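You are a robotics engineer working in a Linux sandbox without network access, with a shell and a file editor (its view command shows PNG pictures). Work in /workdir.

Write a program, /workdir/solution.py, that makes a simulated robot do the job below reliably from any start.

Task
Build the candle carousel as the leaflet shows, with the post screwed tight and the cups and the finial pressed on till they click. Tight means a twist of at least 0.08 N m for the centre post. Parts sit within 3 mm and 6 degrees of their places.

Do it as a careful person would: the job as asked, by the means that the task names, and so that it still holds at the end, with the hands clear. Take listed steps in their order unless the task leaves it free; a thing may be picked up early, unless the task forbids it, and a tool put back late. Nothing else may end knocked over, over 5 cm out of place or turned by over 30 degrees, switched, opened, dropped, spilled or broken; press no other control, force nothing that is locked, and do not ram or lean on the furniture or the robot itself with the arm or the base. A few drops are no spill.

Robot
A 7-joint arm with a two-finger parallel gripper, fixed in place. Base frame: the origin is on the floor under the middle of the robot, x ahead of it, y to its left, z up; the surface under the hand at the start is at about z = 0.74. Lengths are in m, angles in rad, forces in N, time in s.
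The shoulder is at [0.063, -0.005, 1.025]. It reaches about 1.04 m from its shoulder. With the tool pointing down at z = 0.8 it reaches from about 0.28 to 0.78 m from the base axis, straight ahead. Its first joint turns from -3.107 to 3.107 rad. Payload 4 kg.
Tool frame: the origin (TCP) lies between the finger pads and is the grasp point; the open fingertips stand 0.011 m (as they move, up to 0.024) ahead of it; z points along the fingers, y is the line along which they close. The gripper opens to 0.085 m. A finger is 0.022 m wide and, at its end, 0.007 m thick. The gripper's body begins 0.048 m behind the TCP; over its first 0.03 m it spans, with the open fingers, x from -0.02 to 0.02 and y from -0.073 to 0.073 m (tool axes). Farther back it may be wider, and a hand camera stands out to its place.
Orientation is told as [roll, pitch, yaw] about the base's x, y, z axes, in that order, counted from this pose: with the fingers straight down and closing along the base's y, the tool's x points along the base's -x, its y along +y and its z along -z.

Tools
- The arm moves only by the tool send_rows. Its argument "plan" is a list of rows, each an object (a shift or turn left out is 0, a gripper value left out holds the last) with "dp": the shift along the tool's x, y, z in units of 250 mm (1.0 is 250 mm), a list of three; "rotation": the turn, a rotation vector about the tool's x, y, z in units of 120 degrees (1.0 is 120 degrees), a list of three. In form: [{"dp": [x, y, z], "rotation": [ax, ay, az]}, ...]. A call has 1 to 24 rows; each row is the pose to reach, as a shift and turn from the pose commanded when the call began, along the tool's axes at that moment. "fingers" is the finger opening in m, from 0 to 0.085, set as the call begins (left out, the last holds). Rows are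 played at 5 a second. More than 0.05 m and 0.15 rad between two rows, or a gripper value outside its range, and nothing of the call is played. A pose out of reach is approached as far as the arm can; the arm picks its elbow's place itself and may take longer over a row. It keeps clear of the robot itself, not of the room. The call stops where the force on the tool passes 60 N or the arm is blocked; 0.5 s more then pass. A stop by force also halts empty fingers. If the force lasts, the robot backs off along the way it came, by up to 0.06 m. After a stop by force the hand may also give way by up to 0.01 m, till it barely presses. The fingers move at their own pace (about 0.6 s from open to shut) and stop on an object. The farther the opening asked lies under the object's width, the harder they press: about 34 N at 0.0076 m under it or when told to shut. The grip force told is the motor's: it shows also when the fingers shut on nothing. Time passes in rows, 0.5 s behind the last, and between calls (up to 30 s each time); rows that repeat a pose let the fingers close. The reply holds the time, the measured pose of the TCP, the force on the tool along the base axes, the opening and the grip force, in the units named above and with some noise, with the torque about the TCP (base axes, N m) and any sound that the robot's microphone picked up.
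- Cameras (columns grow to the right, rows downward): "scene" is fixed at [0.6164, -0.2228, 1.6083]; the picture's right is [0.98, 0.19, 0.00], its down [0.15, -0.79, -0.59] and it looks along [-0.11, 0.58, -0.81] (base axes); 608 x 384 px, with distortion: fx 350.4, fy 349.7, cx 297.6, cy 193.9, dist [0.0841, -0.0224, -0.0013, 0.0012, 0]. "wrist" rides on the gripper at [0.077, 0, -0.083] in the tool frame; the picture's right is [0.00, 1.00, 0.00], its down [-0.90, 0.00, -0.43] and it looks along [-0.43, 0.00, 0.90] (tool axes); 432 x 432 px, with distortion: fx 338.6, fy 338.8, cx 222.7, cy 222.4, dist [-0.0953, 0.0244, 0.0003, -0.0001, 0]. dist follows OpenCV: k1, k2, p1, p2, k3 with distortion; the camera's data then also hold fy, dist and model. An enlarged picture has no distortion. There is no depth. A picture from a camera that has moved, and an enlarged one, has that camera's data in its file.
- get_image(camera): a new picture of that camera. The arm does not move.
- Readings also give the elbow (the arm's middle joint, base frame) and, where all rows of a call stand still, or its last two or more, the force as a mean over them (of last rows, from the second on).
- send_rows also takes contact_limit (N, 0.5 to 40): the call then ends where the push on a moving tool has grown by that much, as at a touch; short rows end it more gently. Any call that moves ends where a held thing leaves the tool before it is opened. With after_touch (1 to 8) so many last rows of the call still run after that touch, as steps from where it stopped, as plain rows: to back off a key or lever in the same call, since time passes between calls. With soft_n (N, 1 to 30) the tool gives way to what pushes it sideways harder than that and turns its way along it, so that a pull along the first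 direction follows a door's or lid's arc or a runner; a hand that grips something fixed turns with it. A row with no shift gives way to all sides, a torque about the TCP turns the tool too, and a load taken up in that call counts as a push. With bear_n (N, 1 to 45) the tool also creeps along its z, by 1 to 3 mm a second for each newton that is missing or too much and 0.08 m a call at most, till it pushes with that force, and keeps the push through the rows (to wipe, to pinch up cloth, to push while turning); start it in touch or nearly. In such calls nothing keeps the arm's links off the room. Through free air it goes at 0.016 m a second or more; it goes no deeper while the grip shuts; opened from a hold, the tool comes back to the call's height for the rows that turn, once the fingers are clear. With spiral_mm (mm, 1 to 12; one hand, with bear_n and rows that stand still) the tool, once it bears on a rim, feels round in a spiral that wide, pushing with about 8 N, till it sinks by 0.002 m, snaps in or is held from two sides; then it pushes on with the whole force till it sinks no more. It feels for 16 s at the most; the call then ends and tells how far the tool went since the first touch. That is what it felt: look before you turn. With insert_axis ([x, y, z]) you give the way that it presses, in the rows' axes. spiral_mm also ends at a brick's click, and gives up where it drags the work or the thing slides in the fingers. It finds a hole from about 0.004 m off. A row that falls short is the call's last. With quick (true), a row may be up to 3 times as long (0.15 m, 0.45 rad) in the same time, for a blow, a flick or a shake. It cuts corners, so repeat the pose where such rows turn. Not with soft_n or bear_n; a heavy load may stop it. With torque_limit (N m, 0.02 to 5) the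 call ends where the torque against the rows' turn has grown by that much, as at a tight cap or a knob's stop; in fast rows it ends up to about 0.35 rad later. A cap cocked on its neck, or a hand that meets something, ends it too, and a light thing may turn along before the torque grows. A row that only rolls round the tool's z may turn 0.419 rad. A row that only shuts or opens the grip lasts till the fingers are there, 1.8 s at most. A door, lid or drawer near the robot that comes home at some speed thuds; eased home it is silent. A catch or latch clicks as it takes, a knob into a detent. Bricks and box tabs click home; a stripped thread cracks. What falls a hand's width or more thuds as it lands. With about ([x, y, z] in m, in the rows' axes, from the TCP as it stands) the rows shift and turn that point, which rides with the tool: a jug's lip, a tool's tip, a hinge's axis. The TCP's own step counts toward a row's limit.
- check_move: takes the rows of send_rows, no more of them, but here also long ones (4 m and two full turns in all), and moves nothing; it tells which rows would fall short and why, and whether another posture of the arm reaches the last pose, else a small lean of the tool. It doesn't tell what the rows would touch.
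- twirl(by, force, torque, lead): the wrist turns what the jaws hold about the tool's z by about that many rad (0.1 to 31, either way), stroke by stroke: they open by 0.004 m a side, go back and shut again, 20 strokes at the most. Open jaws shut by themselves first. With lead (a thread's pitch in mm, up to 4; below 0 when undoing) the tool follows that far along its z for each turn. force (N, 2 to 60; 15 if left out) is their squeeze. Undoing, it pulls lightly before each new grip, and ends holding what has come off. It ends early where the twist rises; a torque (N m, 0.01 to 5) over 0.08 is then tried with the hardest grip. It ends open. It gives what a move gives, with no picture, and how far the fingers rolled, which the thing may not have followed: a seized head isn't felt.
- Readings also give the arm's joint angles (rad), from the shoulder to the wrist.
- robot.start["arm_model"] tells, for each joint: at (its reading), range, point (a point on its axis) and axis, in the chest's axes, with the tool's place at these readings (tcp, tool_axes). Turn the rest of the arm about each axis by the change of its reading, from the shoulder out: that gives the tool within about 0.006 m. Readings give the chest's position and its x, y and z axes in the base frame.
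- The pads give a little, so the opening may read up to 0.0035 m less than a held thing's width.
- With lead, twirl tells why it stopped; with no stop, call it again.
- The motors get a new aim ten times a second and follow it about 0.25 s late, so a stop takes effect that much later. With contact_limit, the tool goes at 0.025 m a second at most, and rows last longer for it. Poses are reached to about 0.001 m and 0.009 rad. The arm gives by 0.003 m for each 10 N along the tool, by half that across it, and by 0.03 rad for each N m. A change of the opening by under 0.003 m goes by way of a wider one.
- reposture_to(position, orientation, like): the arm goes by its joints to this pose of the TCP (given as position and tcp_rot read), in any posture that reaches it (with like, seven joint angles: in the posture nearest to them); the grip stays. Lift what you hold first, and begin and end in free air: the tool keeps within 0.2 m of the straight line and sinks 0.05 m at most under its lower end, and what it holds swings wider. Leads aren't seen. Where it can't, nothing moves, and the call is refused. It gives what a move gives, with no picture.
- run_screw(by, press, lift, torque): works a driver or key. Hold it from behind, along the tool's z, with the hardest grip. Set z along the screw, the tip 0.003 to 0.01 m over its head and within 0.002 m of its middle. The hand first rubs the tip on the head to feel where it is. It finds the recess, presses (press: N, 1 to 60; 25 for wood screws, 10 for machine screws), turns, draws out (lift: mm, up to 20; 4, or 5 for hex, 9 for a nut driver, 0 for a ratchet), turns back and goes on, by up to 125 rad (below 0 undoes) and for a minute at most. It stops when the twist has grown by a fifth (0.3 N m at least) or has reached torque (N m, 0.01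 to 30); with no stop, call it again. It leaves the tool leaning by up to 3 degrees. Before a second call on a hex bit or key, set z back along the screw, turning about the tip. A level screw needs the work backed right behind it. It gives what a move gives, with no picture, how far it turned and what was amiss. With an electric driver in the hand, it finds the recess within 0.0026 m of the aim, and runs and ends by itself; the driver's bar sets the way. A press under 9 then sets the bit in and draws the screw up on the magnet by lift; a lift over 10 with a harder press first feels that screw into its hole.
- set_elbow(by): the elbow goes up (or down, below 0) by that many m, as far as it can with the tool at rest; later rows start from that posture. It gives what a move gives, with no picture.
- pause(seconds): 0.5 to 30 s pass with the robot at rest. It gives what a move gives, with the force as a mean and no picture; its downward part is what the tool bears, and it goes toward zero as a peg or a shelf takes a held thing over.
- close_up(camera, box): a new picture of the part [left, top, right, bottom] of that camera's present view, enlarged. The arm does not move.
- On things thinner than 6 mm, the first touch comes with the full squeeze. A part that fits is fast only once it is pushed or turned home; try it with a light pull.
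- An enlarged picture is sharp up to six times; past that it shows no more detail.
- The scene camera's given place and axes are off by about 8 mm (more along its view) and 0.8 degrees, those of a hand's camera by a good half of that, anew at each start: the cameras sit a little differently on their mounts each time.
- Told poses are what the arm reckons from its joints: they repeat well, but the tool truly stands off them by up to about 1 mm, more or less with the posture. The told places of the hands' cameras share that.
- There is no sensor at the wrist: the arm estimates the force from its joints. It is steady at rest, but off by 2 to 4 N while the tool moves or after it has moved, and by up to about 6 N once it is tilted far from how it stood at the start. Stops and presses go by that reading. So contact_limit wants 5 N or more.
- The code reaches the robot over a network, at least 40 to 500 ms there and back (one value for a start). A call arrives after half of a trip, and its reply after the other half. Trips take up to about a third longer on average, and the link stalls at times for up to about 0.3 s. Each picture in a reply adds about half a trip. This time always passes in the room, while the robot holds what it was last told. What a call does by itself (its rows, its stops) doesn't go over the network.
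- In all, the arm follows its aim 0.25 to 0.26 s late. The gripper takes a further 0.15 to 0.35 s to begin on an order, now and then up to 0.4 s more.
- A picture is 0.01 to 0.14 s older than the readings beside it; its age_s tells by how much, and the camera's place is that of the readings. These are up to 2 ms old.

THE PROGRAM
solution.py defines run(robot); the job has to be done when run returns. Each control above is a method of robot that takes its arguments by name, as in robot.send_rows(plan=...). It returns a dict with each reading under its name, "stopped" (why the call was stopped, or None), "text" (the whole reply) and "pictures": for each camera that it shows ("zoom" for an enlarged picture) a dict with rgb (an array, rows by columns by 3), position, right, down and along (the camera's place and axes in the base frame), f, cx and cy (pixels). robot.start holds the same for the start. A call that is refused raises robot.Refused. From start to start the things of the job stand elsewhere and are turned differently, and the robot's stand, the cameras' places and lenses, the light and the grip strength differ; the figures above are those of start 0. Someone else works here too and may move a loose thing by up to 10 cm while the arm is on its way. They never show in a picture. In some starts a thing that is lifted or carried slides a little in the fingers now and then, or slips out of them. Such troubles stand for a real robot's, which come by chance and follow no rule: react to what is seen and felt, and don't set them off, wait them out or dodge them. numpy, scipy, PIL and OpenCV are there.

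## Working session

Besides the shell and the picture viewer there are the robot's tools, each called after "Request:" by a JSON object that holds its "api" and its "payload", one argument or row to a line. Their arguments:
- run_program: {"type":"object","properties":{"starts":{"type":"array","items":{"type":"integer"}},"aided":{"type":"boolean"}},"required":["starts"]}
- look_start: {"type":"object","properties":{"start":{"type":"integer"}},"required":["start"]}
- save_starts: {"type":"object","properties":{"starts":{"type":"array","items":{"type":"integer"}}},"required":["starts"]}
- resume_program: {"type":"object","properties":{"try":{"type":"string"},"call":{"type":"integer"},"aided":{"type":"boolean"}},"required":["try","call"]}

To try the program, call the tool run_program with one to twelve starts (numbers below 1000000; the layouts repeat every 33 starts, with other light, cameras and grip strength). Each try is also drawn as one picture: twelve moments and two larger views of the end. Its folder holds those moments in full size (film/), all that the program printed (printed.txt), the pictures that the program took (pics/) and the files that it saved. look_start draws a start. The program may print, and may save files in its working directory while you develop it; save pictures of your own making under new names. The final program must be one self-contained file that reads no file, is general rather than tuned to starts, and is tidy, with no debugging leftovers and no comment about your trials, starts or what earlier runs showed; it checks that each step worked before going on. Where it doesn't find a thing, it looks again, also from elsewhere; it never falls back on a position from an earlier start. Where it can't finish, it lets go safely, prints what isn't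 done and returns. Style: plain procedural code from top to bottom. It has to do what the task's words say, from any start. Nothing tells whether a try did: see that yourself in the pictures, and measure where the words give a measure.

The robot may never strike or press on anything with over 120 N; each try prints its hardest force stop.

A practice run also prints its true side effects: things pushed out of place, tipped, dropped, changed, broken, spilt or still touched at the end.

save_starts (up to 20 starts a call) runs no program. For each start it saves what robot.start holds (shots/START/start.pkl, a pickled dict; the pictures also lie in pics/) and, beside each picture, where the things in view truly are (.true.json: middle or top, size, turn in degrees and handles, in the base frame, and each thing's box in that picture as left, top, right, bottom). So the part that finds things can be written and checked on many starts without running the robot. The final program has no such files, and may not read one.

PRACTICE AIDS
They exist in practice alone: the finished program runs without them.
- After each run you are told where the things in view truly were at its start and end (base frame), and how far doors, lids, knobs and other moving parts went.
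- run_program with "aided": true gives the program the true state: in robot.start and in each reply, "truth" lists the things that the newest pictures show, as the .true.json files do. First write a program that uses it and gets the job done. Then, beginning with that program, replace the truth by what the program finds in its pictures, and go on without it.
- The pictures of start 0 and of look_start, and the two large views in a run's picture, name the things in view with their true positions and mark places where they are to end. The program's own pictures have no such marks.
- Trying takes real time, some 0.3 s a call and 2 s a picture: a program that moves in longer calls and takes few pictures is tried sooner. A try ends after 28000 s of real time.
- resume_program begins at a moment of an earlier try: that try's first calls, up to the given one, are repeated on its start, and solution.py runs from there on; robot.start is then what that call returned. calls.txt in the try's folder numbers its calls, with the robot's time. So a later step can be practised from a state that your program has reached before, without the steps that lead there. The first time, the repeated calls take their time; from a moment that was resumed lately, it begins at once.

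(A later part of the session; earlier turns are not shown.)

Request:
{"api": "run_program", "payload": {
  "starts": [48,66,67,69,72,73,74,75,76,77,78,80],
  "aided": true
}}

```text
start 48: the program ran to its end; ended at 1485 s after 733 calls; force stops 0; side effects: none; picture: runs/027_start48/film.png
truly, at the start (base frame, m): carousel foot middle [0.279, 0.48, 0.754], turned -101.0 degrees; tealight middle [0.454, 0.331, 0.749], turned 88.0 degrees; tealight middle [0.361, 0.628, 0.749], turned -133.0 degrees; tealight middle [0.26, 0.789, 0.749], turned -40.0 degrees; carousel fan middle [0.718, 0.262, 0.783], turned -51.0 degrees; hanging drop middle [0.542, 0.228, 0.777], turned -46.0 degrees; hanging drop middle [0.573, 0.195, 0.777], turned -46.0 degrees; hanging drop middle [0.604, 0.162, 0.778], turned -46.0 degrees; brass cup middle [0.507, 0.474, 0.752], turned 93.0 degrees; brass cup middle [0.455, 0.548, 0.752], turned -26.0 degrees; brass cup middle [0.328, 0.747, 0.752], turned 145.0 degrees; centre post middle [0.633, 0.393, 0.822], turned -51.0 degrees; flame finial middle [0.527, 0.279, 0.758], turned 146.0 degrees
truly, at the end (base frame, m): carousel foot middle [0.279, 0.48, 0.754], turned -101.0 degrees; tealight middle [0.242, 0.438, 0.781], turned 140.0 degrees; tealight middle [0.261, 0.533, 0.781], turned -177.0 degrees; tealight middle [0.334, 0.47, 0.781], turned 9.0 degrees; carousel fan middle [0.283, 0.466, 0.898], turned 18.0 degrees; hanging drop middle [0.194, 0.498, 0.869], turned 173.0 degrees; hanging drop middle [0.335, 0.544, 0.87], turned 62.0 degrees; hanging drop middle [0.306, 0.398, 0.87], turned -98.0 degrees; brass cup middle [0.242, 0.438, 0.768], turned 140.0 degrees; brass cup middle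 [0.261, 0.533, 0.768], turned 85.0 degrees; brass cup middle [0.334, 0.469, 0.768], turned -136.0 degrees; centre post middle [0.279, 0.48, 0.826], turned 84.0 degrees; flame finial middle [0.279, 0.48, 0.93], turned 139.0 degrees
Trying again: the post slipped out of the fingers
Trying again: the cup slipped out of the fingers
Trying again: the tealight slipped out of the fingers
Trying again: the fan slipped out of the fingers
Trying again: the finial slipped out of the fingers
Trying again: the drop slipped out of the fingers
Trying again: the drop slipped out of the fingers
Trying again: the drop slipped out of the fingers
The carousel is built.

start 66: the program ran to its end; ended at 1188 s after 581 calls; force stops 0; side effects: none; picture: runs/027_start66/film.png
truly, at the start (base frame, m): carousel foot middle [0.57, 0.492, 0.754], turned -63.0 degrees; tealight middle [0.322, 0.614, 0.749], turned 114.0 degrees; tealight middle [0.489, 0.352, 0.749], turned -98.0 degrees; tealight middle [0.393, 0.556, 0.749], turned 129.0 degrees; carousel fan middle [0.878, 0.232, 0.783], turned -43.0 degrees; hanging drop middle [0.635, 0.321, 0.777], turned -53.0 degrees; hanging drop middle [0.662, 0.285, 0.777], turned -53.0 degrees; hanging drop middle [0.689, 0.248, 0.778], turned -53.0 degrees; brass cup middle [0.39, 0.424, 0.752], turned -91.0 degrees; brass cup middle [0.264, 0.683, 0.752], turned -169.0 degrees; brass cup middle [0.456, 0.619, 0.752], turned -69.0 degrees; centre post middle [0.775, 0.349, 0.822], turned -43.0 degrees; flame finial middle [0.755, 0.024, 0.758], turned 153.0 degrees
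truly, at the end (base frame, m): carousel foot middle [0.553, 0.468, 0.754], turned -71.0 degrees; tealight middle [0.322, 0.614, 0.749], turned 114.0 degrees; tealight middle [0.586, 0.409, 0.765], turned 24.0 degrees; tealight middle [0.393, 0.556, 0.749], turned 129.0 degrees; carousel fan middle [0.877, 0.232, 0.783], turned -43.0 degrees; hanging drop middle [0.635, 0.321, 0.777], turned -53.0 degrees; hanging drop middle [0.662, 0.285, 0.777], turned -53.0 degrees; hanging drop middle [0.689, 0.248, 0.778], turned -53.0 degrees; brass cup middle [0.51, 0.505, 0.768], turned -87.0 degrees; brass cup middle [0.542, 0.413, 0.768], turned 178.0 degrees; brass cup middle [0.606, 0.487, 0.768], turned -95.0 degrees; centre post middle [0.553, 0.468, 0.826], turned -30.0 degrees; flame finial middle [0.755, 0.024, 0.758], turned 153.0 degrees; wooden lid middle [0.543, 0.925, 0.819], turned -51.0 degrees; wooden lid middle [0.494, 1.01, 0.819], turned -37.0 degrees; candle middle [0.543, 0.925, 0.78], turned -51.0 degrees
Trying again: the post slipped out of the fingers
Trying again: the cup slipped out of the fingers
Trying again: the tealight slipped out of the fingers
Trying again: the tealight is not where it was
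Trying again: the tealight is not where it was
Trying again: the tealight is out of reach
Trying again: the tealight is not where it was
Trying again: the tealight is out of reach
Trying again: the tealight is not where it was
Not done: tealight 1, tealight 2, tealight 3, fan 1, finial 1, drop 1, drop 2, drop 3; the tealight is not where it was.

start 67: the program ran to its end; ended at 1487 s after 705 calls; force stops 0; side effects: none; picture: runs/027_start67/film.png
truly, at the start (base frame, m): carousel foot middle [0.557, 0.446, 0.754], turned -44.0 degrees; tealight middle [0.472, 0.581, 0.749], turned 56.0 degrees; tealight middle [0.208, 0.682, 0.749], turned -39.0 degrees; tealight middle [0.355, 0.626, 0.749], turned 64.0 degrees; carousel fan middle [0.775, 0.253, 0.783], turned -46.0 degrees; hanging drop middle [0.499, 0.266, 0.777], turned -23.0 degrees; hanging drop middle [0.541, 0.248, 0.777], turned -23.0 degrees; hanging drop middle [0.583, 0.23, 0.778], turned -23.0 degrees; brass cup middle [0.211, 0.571, 0.752], turned 86.0 degrees; brass cup middle [0.34, 0.367, 0.752], turned -23.0 degrees; brass cup middle [0.249, 0.462, 0.752], turned 97.0 degrees; centre post middle [0.679, 0.376, 0.822], turned -46.0 degrees; flame finial middle [0.547, 0.099, 0.758], turned -170.0 degrees
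truly, at the end (base frame, m): carousel foot middle [0.557, 0.446, 0.754], turned -44.0 degrees; tealight middle [0.597, 0.486, 0.781], turned 58.0 degrees; tealight middle [0.503, 0.459, 0.781], turned -97.0 degrees; tealight middle [0.573, 0.392, 0.781], turned 67.0 degrees; carousel fan middle [0.547, 0.434, 0.898], turned -44.0 degrees; hanging drop middle [0.499, 0.383, 0.87], turned -55.0 degrees; hanging drop middle [0.642, 0.425, 0.869], turned 87.0 degrees; hanging drop middle [0.534, 0.529, 0.87], turned -46.0 degrees; brass cup middle [0.596, 0.486, 0.768], turned 102.0 degrees; brass cup middle [0.573, 0.392, 0.768], turned 23.0 degrees; brass cup middle [0.503, 0.459, 0.768], turned 54.0 degrees; centre post middle [0.557, 0.446, 0.826], turned -38.0 degrees; flame finial middle [0.558, 0.445, 0.93], turned -8.0 degrees; leaflet middle [0.721, 0.598, 0.873], turned -47.0 degrees; drop block middle [0.541, 0.248, 0.757], turned -23.0 degrees; peg board middle [0.744, 0.307, 0.76], turned -47.0 degrees
Trying again: the post slipped out of the fingers
Trying again: the cup slipped out of the fingers
Trying again: the tealight slipped out of the fingers
Trying again: the fan slipped out of the fingers
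Trying again: the finial slipped out of the fingers
Trying again: the drop slipped out of the fingers
Trying again: the drop is not where it was
Trying again: the drop slipped out of the fingers
The carousel is built.

start 69: the program ran to its end; ended at 1934 s after 960 calls; force stops 0; side effects: none; picture: runs/027_start69/film.png
truly, at the start (base frame, m): carousel foot middle [0.518, 0.283, 0.754], turned -47.0 degrees; tealight middle [0.268, 0.32, 0.749], turned 135.0 degrees; tealight middle [0.21, 0.415, 0.749], turned 52.0 degrees; tealight middle [0.182, 0.339, 0.749], turned -32.0 degrees; carousel fan middle [0.792, 0.095, 0.783], turned -32.0 degrees; hanging drop middle [0.506, 0.076, 0.777], turned -41.0 degrees; hanging drop middle [0.539, 0.046, 0.777], turned -41.0 degrees; hanging drop middle [0.573, 0.015, 0.778], turned -41.0 degrees; brass cup middle [0.467, 0.469, 0.752], turned -92.0 degrees; brass cup middle [0.327, 0.515, 0.752], turned 27.0 degrees; brass cup middle [0.356, 0.424, 0.752], turned -23.0 degrees; centre post middle [0.668, 0.189, 0.822], turned -32.0 degrees; flame finial middle [0.47, 0.155, 0.758], turned 161.0 degrees
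truly, at the end (base frame, m): carousel foot middle [0.518, 0.283, 0.754], turned -47.0 degrees; tealight middle [0.559, 0.321, 0.781], turned 163.0 degrees; tealight middle [0.465, 0.299, 0.781], turned 65.0 degrees; tealight middle [0.531, 0.228, 0.781], turned 15.0 degrees; carousel fan middle [0.506, 0.273, 0.898], turned -48.0 degrees; hanging drop middle [0.599, 0.257, 0.87], turned 46.0 degrees; hanging drop middle [0.454, 0.225, 0.87], turned -170.0 degrees; hanging drop middle [0.499, 0.367, 0.869], turned 163.0 degrees; brass cup middle [0.531, 0.228, 0.768], turned -139.0 degrees; brass cup middle [0.559, 0.321, 0.768], turned -41.0 degrees; brass cup middle [0.464, 0.299, 0.768], turned -171.0 degrees; centre post middle [0.518, 0.283, 0.826], turned -28.0 degrees; flame finial middle [0.517, 0.283, 0.93], turned 15.0 degrees; leaflet middle [0.799, 0.419, 0.873], turned -48.0 degrees; drop block middle [0.539, 0.046, 0.757], turned -42.0 degrees; peg board middle [0.749, 0.139, 0.76], turned -32.0 degrees
Trying again: the post slipped out of the fingers
Trying again: the cup slipped out of the fingers
Trying again: the tealight slipped out of the fingers
Trying again: the fan slipped out of the fingers
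Trying again: the finial slipped out of the fingers
Trying again: the drop slipped out of the fingers
Trying again: the drop is not where it was
Trying again: the drop slipped out of the fingers
The carousel is built.

start 72: the program ran to its end; ended at 1254 s after 581 calls; force stops 0; side effects: none; picture: runs/027_start72/film.png
truly, at the start (base frame, m): carousel foot middle [0.394, 0.069, 0.754], turned 50.0 degrees; tealight middle [0.604, -0.037, 0.749], turned -150.0 degrees; tealight middle [0.611, 0.078, 0.749], turned 19.0 degrees; tealight middle [0.637, 0.208, 0.749], turned -148.0 degrees; carousel fan middle [0.564, -0.39, 0.783], turned -85.0 degrees; hanging drop middle [0.337, -0.11, 0.777], turned -83.0 degrees; hanging drop middle [0.343, -0.154, 0.777], turned -83.0 degrees; hanging drop middle [0.348, -0.2, 0.778], turned -83.0 degrees; brass cup middle [0.592, 0.407, 0.752], turned -161.0 degrees; brass cup middle [0.393, 0.257, 0.752], turned 132.0 degrees; brass cup middle [0.301, 0.327, 0.752], turned 110.0 degrees; centre post middle [0.567, -0.234, 0.822], turned -85.0 degrees; flame finial middle [0.642, -0.117, 0.758], turned -7.0 degrees; drop block middle [0.343, -0.154, 0.757], turned -83.0 degrees; leaflet middle [0.813, 0.066, 0.873], turned -88.0 degrees
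truly, at the end (base frame, m): carousel foot middle [0.393, 0.069, 0.754], turned 49.0 degrees; tealight middle [0.351, 0.105, 0.781], turned -159.0 degrees; tealight middle [0.383, 0.014, 0.781], turned 70.0 degrees; tealight middle [0.446, 0.088, 0.781], turned -114.0 degrees; carousel fan middle [0.378, 0.064, 0.898], turned -71.0 degrees; hanging drop middle [0.458, 0.013, 0.87], turned -18.0 degrees; hanging drop middle [0.409, 0.154, 0.87], turned -83.0 degrees; hanging drop middle [0.312, 0.041, 0.87], turned -150.0 degrees; brass cup middle [0.383, 0.014, 0.768], turned -126.0 degrees; brass cup middle [0.35, 0.105, 0.768], turned 152.0 degrees; brass cup middle [0.446, 0.088, 0.768], turned 115.0 degrees; centre post middle [0.393, 0.069, 0.826], turned -71.0 degrees; flame finial middle [0.393, 0.069, 0.93], turned -14.0 degrees; drop block middle [0.342, -0.154, 0.757], turned -83.0 degrees
Trying again: the post slipped out of the fingers
Trying again: the cup slipped out of the fingers
Trying again: the tealight slipped out of the fingers
Trying again: the fan slipped out of the fingers
Trying again: the finial slipped out of the fingers
Trying again: the drop slipped out of the fingers
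Trying again: the drop slipped out of the fingers
The carousel is built.

start 73: the program ran to its end; ended at 1367 s after 686 calls; force stops 0; side effects: none; picture: runs/027_start73/film.png
truly, at the start (base frame, m): carousel foot middle [0.555, 0.257, 0.754], turned -48.0 degrees; tealight middle [0.322, 0.366, 0.749], turned -117.0 degrees; tealight middle [0.359, 0.651, 0.749], turned -115.0 degrees; tealight middle [0.445, 0.175, 0.749], turned -73.0 degrees; carousel fan middle [0.833, 0.05, 0.783], turned -46.0 degrees; hanging drop middle [0.487, 0.106, 0.777], turned -72.0 degrees; hanging drop middle [0.501, 0.063, 0.777], turned -72.0 degrees; hanging drop middle [0.514, 0.02, 0.778], turned -72.0 degrees; brass cup middle [0.468, 0.384, 0.752], turned 150.0 degrees; brass cup middle [0.346, 0.443, 0.752], turned -83.0 degrees; brass cup middle [0.447, 0.478, 0.752], turned 170.0 degrees; centre post middle [0.736, 0.172, 0.822], turned -46.0 degrees; flame finial middle [0.721, -0.057, 0.758], turned 162.0 degrees; drop block middle [0.501, 0.063, 0.757], turned -72.0 degrees; peg board middle [0.802, 0.104, 0.76], turned -46.0 degrees
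truly, at the end (base frame, m): carousel foot middle [0.555, 0.257, 0.754], turned -48.0 degrees; tealight middle [0.567, 0.203, 0.781], turned -27.0 degrees; tealight middle [0.503, 0.275, 0.781], turned -178.0 degrees; tealight middle [0.597, 0.295, 0.781], turned -62.0 degrees; carousel fan middle [0.569, 0.252, 0.898], turned 71.0 degrees; hanging drop middle [0.637, 0.229, 0.87], turned -107.0 degrees; hanging drop middle [0.538, 0.341, 0.869], turned 15.0 degrees; hanging drop middle [0.49, 0.199, 0.87], turned -124.0 degrees; brass cup middle [0.597, 0.294, 0.768], turned 162.0 degrees; brass cup middle [0.567, 0.202, 0.768], turned -41.0 degrees; brass cup middle [0.502, 0.274, 0.768], turned 107.0 degrees; centre post middle [0.555, 0.257, 0.826], turned -39.0 degrees; flame finial middle [0.555, 0.257, 0.93], turned 141.0 degrees; drop block middle [0.5, 0.063, 0.757], turned -73.0 degrees; leaflet middle [0.732, 0.468, 0.873], turned -46.0 degrees; peg board middle [0.801, 0.104, 0.76], turned -46.0 degrees
Trying again: the post slipped out of the fingers
Trying again: the cup slipped out of the fingers
Trying again: the tealight slipped out of the fingers
Trying again: the fan slipped out of the fingers
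Trying again: the finial slipped out of the fingers
Trying again: the drop slipped out of the fingers
Trying again: the drop slipped out of the fingers
The carousel is built.

start 74: the program ran to its end; ended at 1711 s after 888 calls; force stops 0; side effects: none; picture: runs/027_start74/film.png
truly, at the start (base frame, m): carousel foot middle [0.536, -0.016, 0.754], turned -109.0 degrees; tealight middle [0.468, 0.128, 0.749], turned 178.0 degrees; tealight middle [0.326, 0.11, 0.749], turned 56.0 degrees; tealight middle [0.406, 0.233, 0.749], turned -152.0 degrees; carousel fan middle [0.596, -0.444, 0.783], turned -80.0 degrees; hanging drop middle [0.448, -0.174, 0.777], turned -110.0 degrees; hanging drop middle [0.432, -0.216, 0.777], turned -110.0 degrees; hanging drop middle [0.416, -0.259, 0.778], turned -110.0 degrees; brass cup middle [0.332, -0.063, 0.752], turned -128.0 degrees; brass cup middle [0.653, 0.263, 0.752], turned 42.0 degrees; brass cup middle [0.604, 0.356, 0.752], turned -145.0 degrees; centre post middle [0.584, -0.289, 0.822], turned -80.0 degrees; flame finial middle [0.614, -0.193, 0.758], turned -175.0 degrees; drop block middle [0.432, -0.216, 0.757], turned -110.0 degrees; leaflet middle [0.807, -0.004, 0.873], turned -92.0 degrees
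truly, at the end (base frame, m): carousel foot middle [0.536, -0.016, 0.754], turned -109.0 degrees; tealight middle [0.494, -0.053, 0.781], turned 134.0 degrees; tealight middle [0.589, -0.034, 0.781], turned 67.0 degrees; tealight middle [0.525, 0.039, 0.781], turned 100.0 degrees; carousel fan middle [0.539, -0.031, 0.898], turned 11.0 degrees; hanging drop middle [0.454, 0.013, 0.87], turned -38.0 degrees; hanging drop middle [0.551, -0.101, 0.87], turned -129.0 degrees; hanging drop middle [0.601, 0.039, 0.87], turned 35.0 degrees; brass cup middle [0.589, -0.034, 0.768], turned -132.0 degrees; brass cup middle [0.493, -0.053, 0.768], turned -3.0 degrees; brass cup middle [0.525, 0.039, 0.768], turned -146.0 degrees; centre post middle [0.536, -0.016, 0.826], turned -89.0 degrees; flame finial middle [0.536, -0.016, 0.93], turned 171.0 degrees; drop block middle [0.432, -0.216, 0.757], turned -110.0 degrees; leaflet middle [0.807, -0.004, 0.873], turned -92.0 degrees
Trying again: the post slipped out of the fingers
Trying again: the post slipped out of the fingers
Trying again: the cup slipped out of the fingers
Trying again: the tealight slipped out of the fingers
Trying again: the fan slipped out of the fingers
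Trying again: the finial slipped out of the fingers
Trying again: the drop slipped out of the fingers
Trying again: the drop slipped out of the fingers
The carousel is built.

start 75: the program ran to its end; ended at 1298 s after 652 calls; force stops 0; side effects: none; picture: runs/027_start75/film.png
truly, at the start (base frame, m): carousel foot middle [0.406, 0.43, 0.754], turned -43.0 degrees; tealight middle [0.509, 0.554, 0.749], turned 111.0 degrees; tealight middle [0.421, 0.633, 0.749], turned 68.0 degrees; tealight middle [0.299, 0.607, 0.749], turned -174.0 degrees; carousel fan middle [0.715, 0.228, 0.783], turned -45.0 degrees; hanging drop middle [0.481, 0.195, 0.777], turned -25.0 degrees; hanging drop middle [0.521, 0.175, 0.777], turned -25.0 degrees; hanging drop middle [0.562, 0.155, 0.778], turned -25.0 degrees; brass cup middle [0.172, 0.626, 0.752], turned -52.0 degrees; brass cup middle [0.252, 0.349, 0.752], turned 70.0 degrees; brass cup middle [0.091, 0.685, 0.752], turned -112.0 degrees; centre post middle [0.617, 0.348, 0.822], turned -45.0 degrees; flame finial middle [0.42, 0.231, 0.758], turned 134.0 degrees; drop block middle [0.521, 0.175, 0.757], turned -25.0 degrees; peg board middle [0.684, 0.281, 0.76], turned -45.0 degrees
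truly, at the end (base frame, m): carousel foot middle [0.406, 0.43, 0.754], turned -43.0 degrees; tealight middle [0.352, 0.443, 0.781], turned 64.0 degrees; tealight middle [0.423, 0.377, 0.781], turned 99.0 degrees; tealight middle [0.444, 0.471, 0.781], turned -85.0 degrees; carousel fan middle [0.395, 0.419, 0.898], turned -44.0 degrees; hanging drop middle [0.345, 0.368, 0.87], turned 52.0 degrees; hanging drop middle [0.382, 0.513, 0.869], turned -63.0 degrees; hanging drop middle [0.489, 0.409, 0.87], turned -95.0 degrees; brass cup middle [0.422, 0.376, 0.768], turned -95.0 degrees; brass cup middle [0.351, 0.442, 0.768], turned 102.0 degrees; brass cup middle [0.444, 0.471, 0.768], turned -166.0 degrees; centre post middle [0.406, 0.43, 0.826], turned 125.0 degrees; flame finial middle [0.405, 0.43, 0.93], turned 134.0 degrees; leaflet middle [0.694, 0.579, 0.873], turned -42.0 degrees; drop block middle [0.521, 0.175, 0.757], turned -25.0 degrees; peg board middle [0.683, 0.28, 0.76], turned -45.0 degrees
Trying again: the post slipped out of the fingers
Trying again: the cup slipped out of the fingers
Trying again: the tealight slipped out of the fingers
Trying again: the fan slipped out of the fingers
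Trying again: the finial slipped out of the fingers
Trying again: the drop slipped out of the fingers
Trying again: the drop slipped out of the fingers
The carousel is built.

start 76: the program ran to its end; ended at 4130 s after 1518 calls; force stops 0; side effects: none; picture: runs/027_start76/film.png
truly, at the start (base frame, m): carousel foot middle [0.374, -0.037, 0.754], turned 7.0 degrees; tealight middle [0.338, 0.223, 0.749], turned 130.0 degrees; tealight middle [0.484, -0.176, 0.749], turned -99.0 degrees; tealight middle [0.618, 0.034, 0.749], turned -52.0 degrees; carousel fan middle [0.6, -0.304, 0.783], turned -91.0 degrees; hanging drop middle [0.409, -0.191, 0.777], turned -105.0 degrees; hanging drop middle [0.397, -0.234, 0.777], turned -105.0 degrees; hanging drop middle [0.385, -0.278, 0.778], turned -105.0 degrees; brass cup middle [0.694, 0.214, 0.752], turned -3.0 degrees; brass cup middle [0.523, -0.073, 0.752], turned 123.0 degrees; brass cup middle [0.586, 0.106, 0.752], turned 81.0 degrees; centre post middle [0.617, -0.149, 0.822], turned -91.0 degrees; flame finial middle [0.465, -0.396, 0.758], turned 24.0 degrees; peg board middle [0.616, -0.244, 0.76], turned -91.0 degrees; leaflet middle [0.811, -0.102, 0.873], turned -88.0 degrees; drop block middle [0.397, -0.234, 0.757], turned -105.0 degrees
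truly, at the end (base frame, m): carousel foot middle [0.369, -0.031, 0.754], turned 10.0 degrees; tealight middle [0.36, 0.023, 0.781], turned 8.0 degrees; tealight middle [0.327, -0.068, 0.781], turned -73.0 degrees; tealight middle [0.42, -0.05, 0.782], turned -116.0 degrees; carousel fan middle [0.355, -0.026, 0.898], turned -110.0 degrees; hanging drop middle [0.289, -0.003, 0.867], turned -74.0 degrees; hanging drop middle [0.435, 0.022, 0.868], turned -103.0 degrees; hanging drop middle [0.477, -0.035, 0.745], turned 43.0 degrees; brass cup middle [0.36, 0.024, 0.768], turned -83.0 degrees; brass cup middle [0.421, -0.051, 0.769], turned 149.0 degrees; brass cup middle [0.326, -0.067, 0.768], turned 48.0 degrees; centre post middle [0.369, -0.031, 0.826], turned -92.0 degrees; flame finial middle [0.369, -0.029, 0.93], turned -26.0 degrees; peg board middle [0.615, -0.245, 0.76], turned -91.0 degrees; drop block middle [0.447, -0.12, 0.757], turned -118.0 degrees; leaflet middle [0.811, -0.102, 0.873], turned -88.0 degrees
Trying again: the post slipped out of the fingers
Trying again: the cup slipped out of the fingers
Trying again: the cup slipped out of the fingers
Trying again: the tealight slipped out of the fingers
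Trying again: the tealight is not where it was
Trying again: the tealight slipped out of the fingers
Trying again: the fan slipped out of the fingers
Trying again: the finial slipped out of the fingers
Trying again: the drop slipped out of the fingers
Trying again: the drop slipped out of the fingers
Trying again: the drop cannot be taken
Trying again: the drop cannot be taken
Trying again: the drop cannot be taken
Trying again: the drop cannot be taken
Trying again: the drop cannot be taken
Trying again: the drop cannot be taken
Trying again: the drop cannot be taken
Not done: drop 3; the drop cannot be taken.

start 77: the program ran to its end; ended at 1262 s after 674 calls; force stops 0; side effects: none; picture: runs/027_start77/film.png
truly, at the start (base frame, m): carousel foot middle [0.576, 0.206, 0.754], turned -40.0 degrees; tealight middle [0.398, 0.41, 0.749], turned -159.0 degrees; tealight middle [0.591, 0.395, 0.749], turned -97.0 degrees; tealight middle [0.388, 0.571, 0.749], turned -171.0 degrees; carousel fan middle [0.858, 0.016, 0.783], turned -50.0 degrees; hanging drop middle [0.661, 0.028, 0.777], turned -44.0 degrees; hanging drop middle [0.693, -0.004, 0.777], turned -44.0 degrees; hanging drop middle [0.725, -0.036, 0.778], turned -44.0 degrees; brass cup middle [0.425, 0.299, 0.752], turned -154.0 degrees; brass cup middle [0.532, 0.454, 0.752], turned -152.0 degrees; brass cup middle [0.362, 0.233, 0.752], turned -126.0 degrees; centre post middle [0.769, 0.144, 0.822], turned -50.0 degrees; flame finial middle [0.6, -0.018, 0.758], turned -30.0 degrees; drop block middle [0.693, -0.004, 0.757], turned -44.0 degrees
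truly, at the end (base frame, m): carousel foot middle [0.576, 0.206, 0.754], turned -40.0 degrees; tealight middle [0.611, 0.25, 0.781], turned -139.0 degrees; tealight middle [0.596, 0.154, 0.781], turned -110.0 degrees; tealight middle [0.521, 0.216, 0.781], turned 119.0 degrees; carousel fan middle [0.566, 0.195, 0.898], turned -41.0 degrees; hanging drop middle [0.548, 0.288, 0.87], turned -28.0 degrees; hanging drop middle [0.519, 0.142, 0.87], turned -56.0 degrees; hanging drop middle [0.659, 0.189, 0.87], turned 66.0 degrees; brass cup middle [0.521, 0.216, 0.768], turned 136.0 degrees; brass cup middle [0.595, 0.154, 0.768], turned 62.0 degrees; brass cup middle [0.612, 0.25, 0.768], turned -105.0 degrees; centre post middle [0.576, 0.206, 0.826], turned -68.0 degrees; flame finial middle [0.576, 0.207, 0.93], turned -41.0 degrees; drop block middle [0.693, -0.004, 0.757], turned -44.0 degrees; peg board middle [0.829, 0.069, 0.76], turned -51.0 degrees; leaflet middle [0.761, 0.457, 0.873], turned -44.0 degrees
Trying again: the post slipped out of the fingers
Trying again: the cup slipped out of the fingers
Trying again: the tealight slipped out of the fingers
Trying again: the fan slipped out of the fingers
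Trying again: the fan slipped out of the fingers
Trying again: the finial slipped out of the fingers
Trying again: the drop slipped out of the fingers
Trying again: the drop slipped out of the fingers
The carousel is built.

start 78: the program ran to its end; ended at 1774 s after 873 calls; force stops 0; side effects: none; picture: runs/027_start78/film.png
truly, at the start (base frame, m): carousel foot middle [0.45, 0.333, 0.754], turned -48.0 degrees; tealight middle [0.486, 0.522, 0.749], turned -38.0 degrees; tealight middle [0.255, 0.378, 0.749], turned 76.0 degrees; tealight middle [0.337, 0.428, 0.749], turned -104.0 degrees; carousel fan middle [0.771, 0.124, 0.783], turned -27.0 degrees; hanging drop middle [0.51, 0.113, 0.777], turned -15.0 degrees; hanging drop middle [0.553, 0.101, 0.777], turned -15.0 degrees; hanging drop middle [0.597, 0.088, 0.778], turned -15.0 degrees; brass cup middle [0.386, 0.49, 0.752], turned 79.0 degrees; brass cup middle [0.547, 0.427, 0.752], turned 36.0 degrees; brass cup middle [0.277, 0.577, 0.752], turned -103.0 degrees; centre post middle [0.639, 0.207, 0.822], turned -27.0 degrees; flame finial middle [0.66, 0.363, 0.758], turned -72.0 degrees; drop block middle [0.553, 0.101, 0.757], turned -15.0 degrees
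truly, at the end (base frame, m): carousel foot middle [0.45, 0.333, 0.754], turned -48.0 degrees; tealight middle [0.492, 0.371, 0.781], turned 33.0 degrees; tealight middle [0.462, 0.279, 0.781], turned 29.0 degrees; tealight middle [0.397, 0.351, 0.781], turned -167.0 degrees; carousel fan middle [0.465, 0.329, 0.898], turned 72.0 degrees; hanging drop middle [0.51, 0.113, 0.777], turned -15.0 degrees; hanging drop middle [0.553, 0.101, 0.777], turned -15.0 degrees; hanging drop middle [0.554, 0.33, 0.746], turned 3.0 degrees; brass cup middle [0.397, 0.351, 0.768], turned 91.0 degrees; brass cup middle [0.462, 0.278, 0.768], turned 78.0 degrees; brass cup middle [0.492, 0.371, 0.768], turned -112.0 degrees; centre post middle [0.45, 0.333, 0.826], turned -34.0 degrees; flame finial middle [0.451, 0.334, 0.93], turned -64.0 degrees; leaflet middle [0.704, 0.506, 0.873], turned -46.0 degrees; drop block middle [0.553, 0.101, 0.757], turned -15.0 degrees; peg board middle [0.724, 0.164, 0.76], turned -26.0 degrees
Trying again: the post slipped out of the fingers
Trying again: the cup slipped out of the fingers
Trying again: the tealight slipped out of the fingers
Trying again: the fan slipped out of the fingers
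Trying again: the finial slipped out of the fingers
Trying again: the drop slipped out of the fingers
Trying again: there is no room for the hand
Trying again: there is no room for the hand
Trying again: there is no room for the hand
Trying again: there is no room for the hand
Trying again: there is no room for the hand
Trying again: there is no room for the hand
Not done: drop 1, drop 2, drop 3; there is no room for the hand.

start 80: the program ran to its end; ended at 1314 s after 637 calls; force stops 0; side effects: none; picture: runs/027_start80/film.png
truly, at the start (base frame, m): carousel foot middle [0.506, 0.305, 0.754], turned -54.0 degrees; tealight middle [0.427, 0.514, 0.749], turned -118.0 degrees; tealight middle [0.261, 0.355, 0.749], turned 168.0 degrees; tealight middle [0.468, 0.461, 0.749], turned -115.0 degrees; carousel fan middle [0.76, 0.107, 0.783], turned -49.0 degrees; hanging drop middle [0.558, 0.116, 0.777], turned -54.0 degrees; hanging drop middle [0.584, 0.079, 0.777], turned -54.0 degrees; hanging drop middle [0.61, 0.042, 0.778], turned -54.0 degrees; brass cup middle [0.318, 0.228, 0.752], turned -28.0 degrees; brass cup middle [0.252, 0.535, 0.752], turned 141.0 degrees; brass cup middle [0.379, 0.443, 0.752], turned -136.0 degrees; centre post middle [0.67, 0.234, 0.822], turned -49.0 degrees; flame finial middle [0.449, 0.134, 0.758], turned -50.0 degrees; drop block middle [0.584, 0.08, 0.757], turned -54.0 degrees
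truly, at the end (base frame, m): carousel foot middle [0.504, 0.302, 0.754], turned -54.0 degrees; tealight middle [0.453, 0.325, 0.781], turned -172.0 degrees; tealight middle [0.511, 0.247, 0.781], turned -126.0 degrees; tealight middle [0.549, 0.336, 0.781], turned -85.0 degrees; carousel fan middle [0.491, 0.293, 0.898], turned -54.0 degrees; hanging drop middle [0.582, 0.267, 0.87], turned -95.0 degrees; hanging drop middle [0.434, 0.251, 0.869], turned -153.0 degrees; hanging drop middle [0.495, 0.387, 0.87], turned 9.0 degrees; brass cup middle [0.453, 0.325, 0.768], turned -63.0 degrees; brass cup middle [0.51, 0.247, 0.768], turned 148.0 degrees; brass cup middle [0.549, 0.335, 0.768], turned -148.0 degrees; centre post middle [0.504, 0.302, 0.826], turned -24.0 degrees; flame finial middle [0.504, 0.302, 0.93], turned -49.0 degrees; drop block middle [0.583, 0.08, 0.757], turned -54.0 degrees; leaflet middle [0.669, 0.554, 0.873], turned -48.0 degrees; peg board middle [0.732, 0.162, 0.76], turned -49.0 degrees
Trying again: the post slipped out of the fingers
Trying again: the cup slipped out of the fingers
Trying again: the tealight slipped out of the fingers
Trying again: the fan slipped out of the fingers
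Trying again: the finial slipped out of the fingers
Trying again: the drop slipped out of the fingers
Trying again: the drop slipped out of the fingers
The carousel is built.
```

```bash
cd /workdir; grep -h -E "leant|NOT A|blocked|reposture|stops so far: [0-9]+ \| stopped in row [0-9]+: the f" runs/027_*/log.txt | cut -c1-220 | head; for s in 66; do grep -E "PRINT|examined|grip |  +tealight|near" runs/027_start$s/log.txt | cut -c1-170 | awk '/FORCED SLIP tealight/{f=1} f' | awk '!/examined/ || (n++%3==0)' | head -24; done; for s in 78; do grep -E "PRINT|examined|grip |near" runs/027_start$s/log.txt | cut -c1-170 | awk '/FORCED SLIP drop/{f=1} f' | awk '!/examined/ || (n++%3==0)' | head -8; done;  grep -E "PRINT|examined|grip |near" runs/027_start76/log.txt | cut -c1-170 | awk '/FORCED SLIP drop/{f++} f>1' | awk '!/examined/ || (n++%3==0)' | head -24
```

```text
[512 c216] PRINT FORCED SLIP tealight 6 14 
[514 c217] PRINT Trying again: the tealight slipped out of the fingers
[566 c249]     tealight [322.2 614.  740. ] yaw -0.0 slant 0.0 sc 0.90 m 1.00 |T d [ 0.2  0.  -0. ] yaw 114.0 tilt 0
[566 c249]     tealight [392.6 555.5 740. ] yaw -0.0 slant 0.0 sc 0.88 m 1.00 |T d [-0.4 -0.5 -0. ] yaw 129.0 tilt 0
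[592 c263]     tealight [322.2 614.  740. ] yaw -0.0 slant 0.0 sc 0.90 m 1.00 |T d [ 0.2  0.  -0. ] yaw 114.0 tilt 0
[592 c263]     tealight [392.6 555.5 740. ] yaw -0.0 slant 0.0 sc 0.88 m 1.00 |T d [-0.4 -0.5 -0. ] yaw 129.0 tilt 0
[592 c263]     tealight [147.1 499.  759.2] yaw -1.6 slant 89.2 sc 0.60 m 0.52 |T d [-181.9 -120.6   10.4] yaw 114.0 tilt 0
[606 c269]   v101 examined tealight [147.1 499.  759.2] yaw -1.6 slant 89.2 sc 0.00 m 0.00 |T d [-181.9 -120.6   10.4] yaw 114.0 tilt 0 moved [0. 0. 0.] 0.0deg
[606 c269] PRINT Trying again: the tealight is not where it was
[658 c301]     tealight [321.9 614.  740. ] yaw 0.0 slant 0.0 sc 0.90 m 1.00 |T d [-0.1  0.  -0. ] yaw 114.0 tilt 0
[658 c301]     tealight [392.4 555.6 740. ] yaw -0.0 slant 0.0 sc 0.89 m 1.00 |T d [-0.6 -0.4 -0. ] yaw 129.0 tilt 0
[685 c315]     tealight [321.9 614.  740. ] yaw 0.0 slant 0.0 sc 0.90 m 1.00 |T d [-0.1  0.  -0. ] yaw 114.0 tilt 0
[685 c315]     tealight [392.4 555.6 740. ] yaw -0.0 slant 0.0 sc 0.89 m 1.00 |T d [-0.6 -0.4 -0. ] yaw 129.0 tilt 0
[685 c315]     tealight [548.7 892.7 758. ] yaw -20.8 slant 179.5 sc 0.58 m 0.78 |T d [226.7 278.8   0. ] yaw 114.0 tilt 0
[703 c321]   v128 examined tealight [548.7 892.7 758. ] yaw -20.8 slant 179.5 sc 0.00 m 0.00 |T d [226.7 278.8   0. ] yaw 114.0 tilt 0 moved [0. 0. 0.] 0.0deg
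[703 c321] PRINT Trying again: the tealight is not where it was
[756 c353]     tealight [392.2 555.8 740. ] yaw 0.0 slant 0.0 sc 0.90 m 1.00 |T d [-0.8 -0.2 -0. ] yaw 129.0 tilt 0
[756 c353]     tealight [321.8 614.2 740. ] yaw -0.0 slant 0.0 sc 0.90 m 1.00 |T d [-0.2  0.2 -0. ] yaw 114.0 tilt 0
[783 c367]     tealight [392.2 555.8 740. ] yaw 0.0 slant 0.0 sc 0.90 m 1.00 |T d [-0.8 -0.2 -0. ] yaw 129.0 tilt 0
[783 c367]     tealight [321.8 614.2 740. ] yaw -0.0 slant 0.0 sc 0.90 m 1.00 |T d [-0.2  0.2 -0. ] yaw 114.0 tilt 0
[809 c383]     tealight [392.2 555.8 740. ] yaw 0.0 slant 0.0 sc 0.90 m 1.00 |T d [-0.8 -0.2 -0. ] yaw 129.0 tilt 0
[809 c383]     tealight [321.8 614.2 740. ] yaw -0.0 slant 0.0 sc 0.90 m 1.00 |T d [-0.2  0.2 -0. ] yaw 114.0 tilt 0
[809 c383]     tealight [568.2 882.2 758.7] yaw 3.8 slant 89.4 sc 0.59 m 0.55 |T d [241.1 275.6   9.8] yaw 114.0 tilt 0
[828 c389]   v163 examined tealight [533.3 899.  793.3] yaw -1.8 slant 143.3 sc 0.66 m 0.52 |T d [209.  280.1  37.1] yaw 114.0 tilt 0 moved [ 35.77  14.95 -34.62] 107.9de
[1130 c551] PRINT FORCED SLIP drop 6 15 
[1131 c552] PRINT Trying again: the drop slipped out of the fingers
[1212 c601]   grip 0.0171 roll -0.9601 tilt -0.5300 0.0144 True [ 0.08 -0.1   0.03]
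[1233 c609]   v241 examined drop [548.9 361.  742. ] yaw -2.2 slant 84.1 sc 0.84 m 0.86 |T d [ 0.2  0.1 -0.8] yaw 3.0 tilt 84 moved [38.62 39.45  4.  ] 84.1deg
[1233 c609]   grip -0.0953 roll 2.5381 tilt 1.0000 0.0144 True [0.   0.   0.04]
[1233 c609] PRINT Trying again: there is no room for the hand
[1338 c663]   v269 examined drop [548.9 361.2 742. ] yaw -2.3 slant 84.2 sc 0.83 m 0.88 |T d [ 0.1  0.3 -0.8] yaw 3.0 tilt 84 moved [ 0.25 -1.02  0.02] 1.0deg
[1338 c663]   grip -0.0955 roll 2.5388 tilt 1.0000 0.0144 True [0.   0.   0.04]
[1425 c632] PRINT FORCED SLIP drop 5 6 lifting
[1427 c633] PRINT Trying again: the drop slipped out of the fingers
[1500 c670]   grip 0.0137 roll 1.2891 tilt 0.0000 0.0144 True [0.   0.   0.04]
[1507 c672]   grip 0.0137 roll 1.2905 tilt 0.0000 0.0144 True [0.   0.   0.04]
[1511 c674]   v278 near drop [ 398.1 -234.   746. ] yaw 0.0 slant 1.6 sc 0.62 m 0.95 |T d [ 1.1  0.1 -0.5] yaw -112.0 tilt 1 moved [ 1.02 -1.27 -0.02] 1.6deg
[1543 c694]   grip 0.0134 roll 0.2392 tilt 0.0000 0.0144 True [0.   0.   0.04]
[1550 c697]   grip 0.0135 roll 0.2411 tilt 0.0000 0.0144 True [0.   0.   0.04]
[1554 c699]   v288 near drop [ 410.8 -191.5  746. ] yaw 0.0 slant 1.3 sc 0.76 m 0.93 |T d [ 1.1 -0.4  0.5] yaw -105.0 tilt 0 moved [ 0.95 -0.01 -0.01] 1.3deg
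[1587 c719]   grip 0.0116 roll 0.0774 tilt -0.2000 0.0144 True [0.   0.   0.04]
[1592 c721]   grip 0.0119 roll -2.5261 tilt 0.0000 0.0144 True [0.   0.   0.04]
[1602 c725]   v298 near drop [499.4  16.5 746. ] yaw -0.0 slant 0.0 sc 0.55 m 0.00 |T d [28.4 22.5 31.5] yaw -2.0 tilt 84 moved [ 0.58 -0.7   0.  ] 0.0deg
[1618 c732]   v299 examined drop [469.9 -38.  742.2] yaw -1.7 slant 84.8 sc 0.94 m 0.89 |T d [-0.1 -0.7 -1. ] yaw -2.0 tilt 84 moved [-41.15 -47.44   3.83] 84.8deg
[1618 c732]   grip -0.0410 roll -0.0078 tilt -0.7000 0.0630 False [0.   0.   0.04]
[1636 c735]   v302 near drop [470.3 -38.2 742. ] yaw -1.6 slant 84.6 sc 0.94 m 0.88 |T d [ 0.2 -0.8 -1. ] yaw -2.0 tilt 84 moved [0.33 0.12 0.16] 0.3deg
[1664 c747]   v303 examined drop [463.8 -63.6 739.6] yaw -1.4 slant 81.6 sc 0.90 m 0.79 |T d [ 1.1  0.2 -1.8] yaw -6.0 tilt 84 moved [26.18 -2.58  2.4 ] 6.9deg
[1664 c747]   grip -0.0655 roll -0.0289 tilt -0.7000 0.0630 False [0.   0.   0.04]
[1687 c750]   v306 near drop [464.2 -64.5 741.2] yaw -1.6 slant 83.4 sc 0.90 m 0.73 |T d [ 1.6 -0.5 -1.2] yaw -6.0 tilt 84 moved [ 0.5   0.78 -1.59] 1.9deg
[1713 c761]   v307 examined drop [451.6 -89.5 742.3] yaw -2.3 slant 84.9 sc 0.79 m 0.73 |T d [ 0.4 -0.1  0.1] yaw -15.0 tilt 84 moved [27.92  1.59 -1.06] 6.3deg
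[1713 c761]   grip -0.0405 roll -0.0506 tilt -0.7000 0.0630 False [0.   0.   0.04]
[1735 c764]   v310 near drop [450.6 -89.6 741.8] yaw -3.6 slant 84.3 sc 0.79 m 0.91 |T d [ 0.1 -0.4 -0.1] yaw -15.0 tilt 84 moved [-0.88  0.34  0.46] 1.4deg
[1763 c776]   v311 examined drop [ 439.9 -107.8  741.3] yaw 1.4 slant 83.9 sc 0.84 m 0.90 |T d [ 0.9  0.1 -0.4] yaw -22.0 tilt 84 moved [21.14  1.09  0.5 ] 6.9deg
[1763 c776]   grip -0.1391 roll -0.1098 tilt -0.3600 0.0630 False [0.   0.   0.04]
[1785 c779]   v314 near drop [ 439.  -107.7  741.3] yaw 1.0 slant 84.0 sc 0.84 m 0.89 |T d [ 0.2  0.1 -0.4] yaw -22.0 tilt 84 moved [-0.8   0.26 -0.02] 0.4deg
[1789 c781] PRINT bump 0.0036
```

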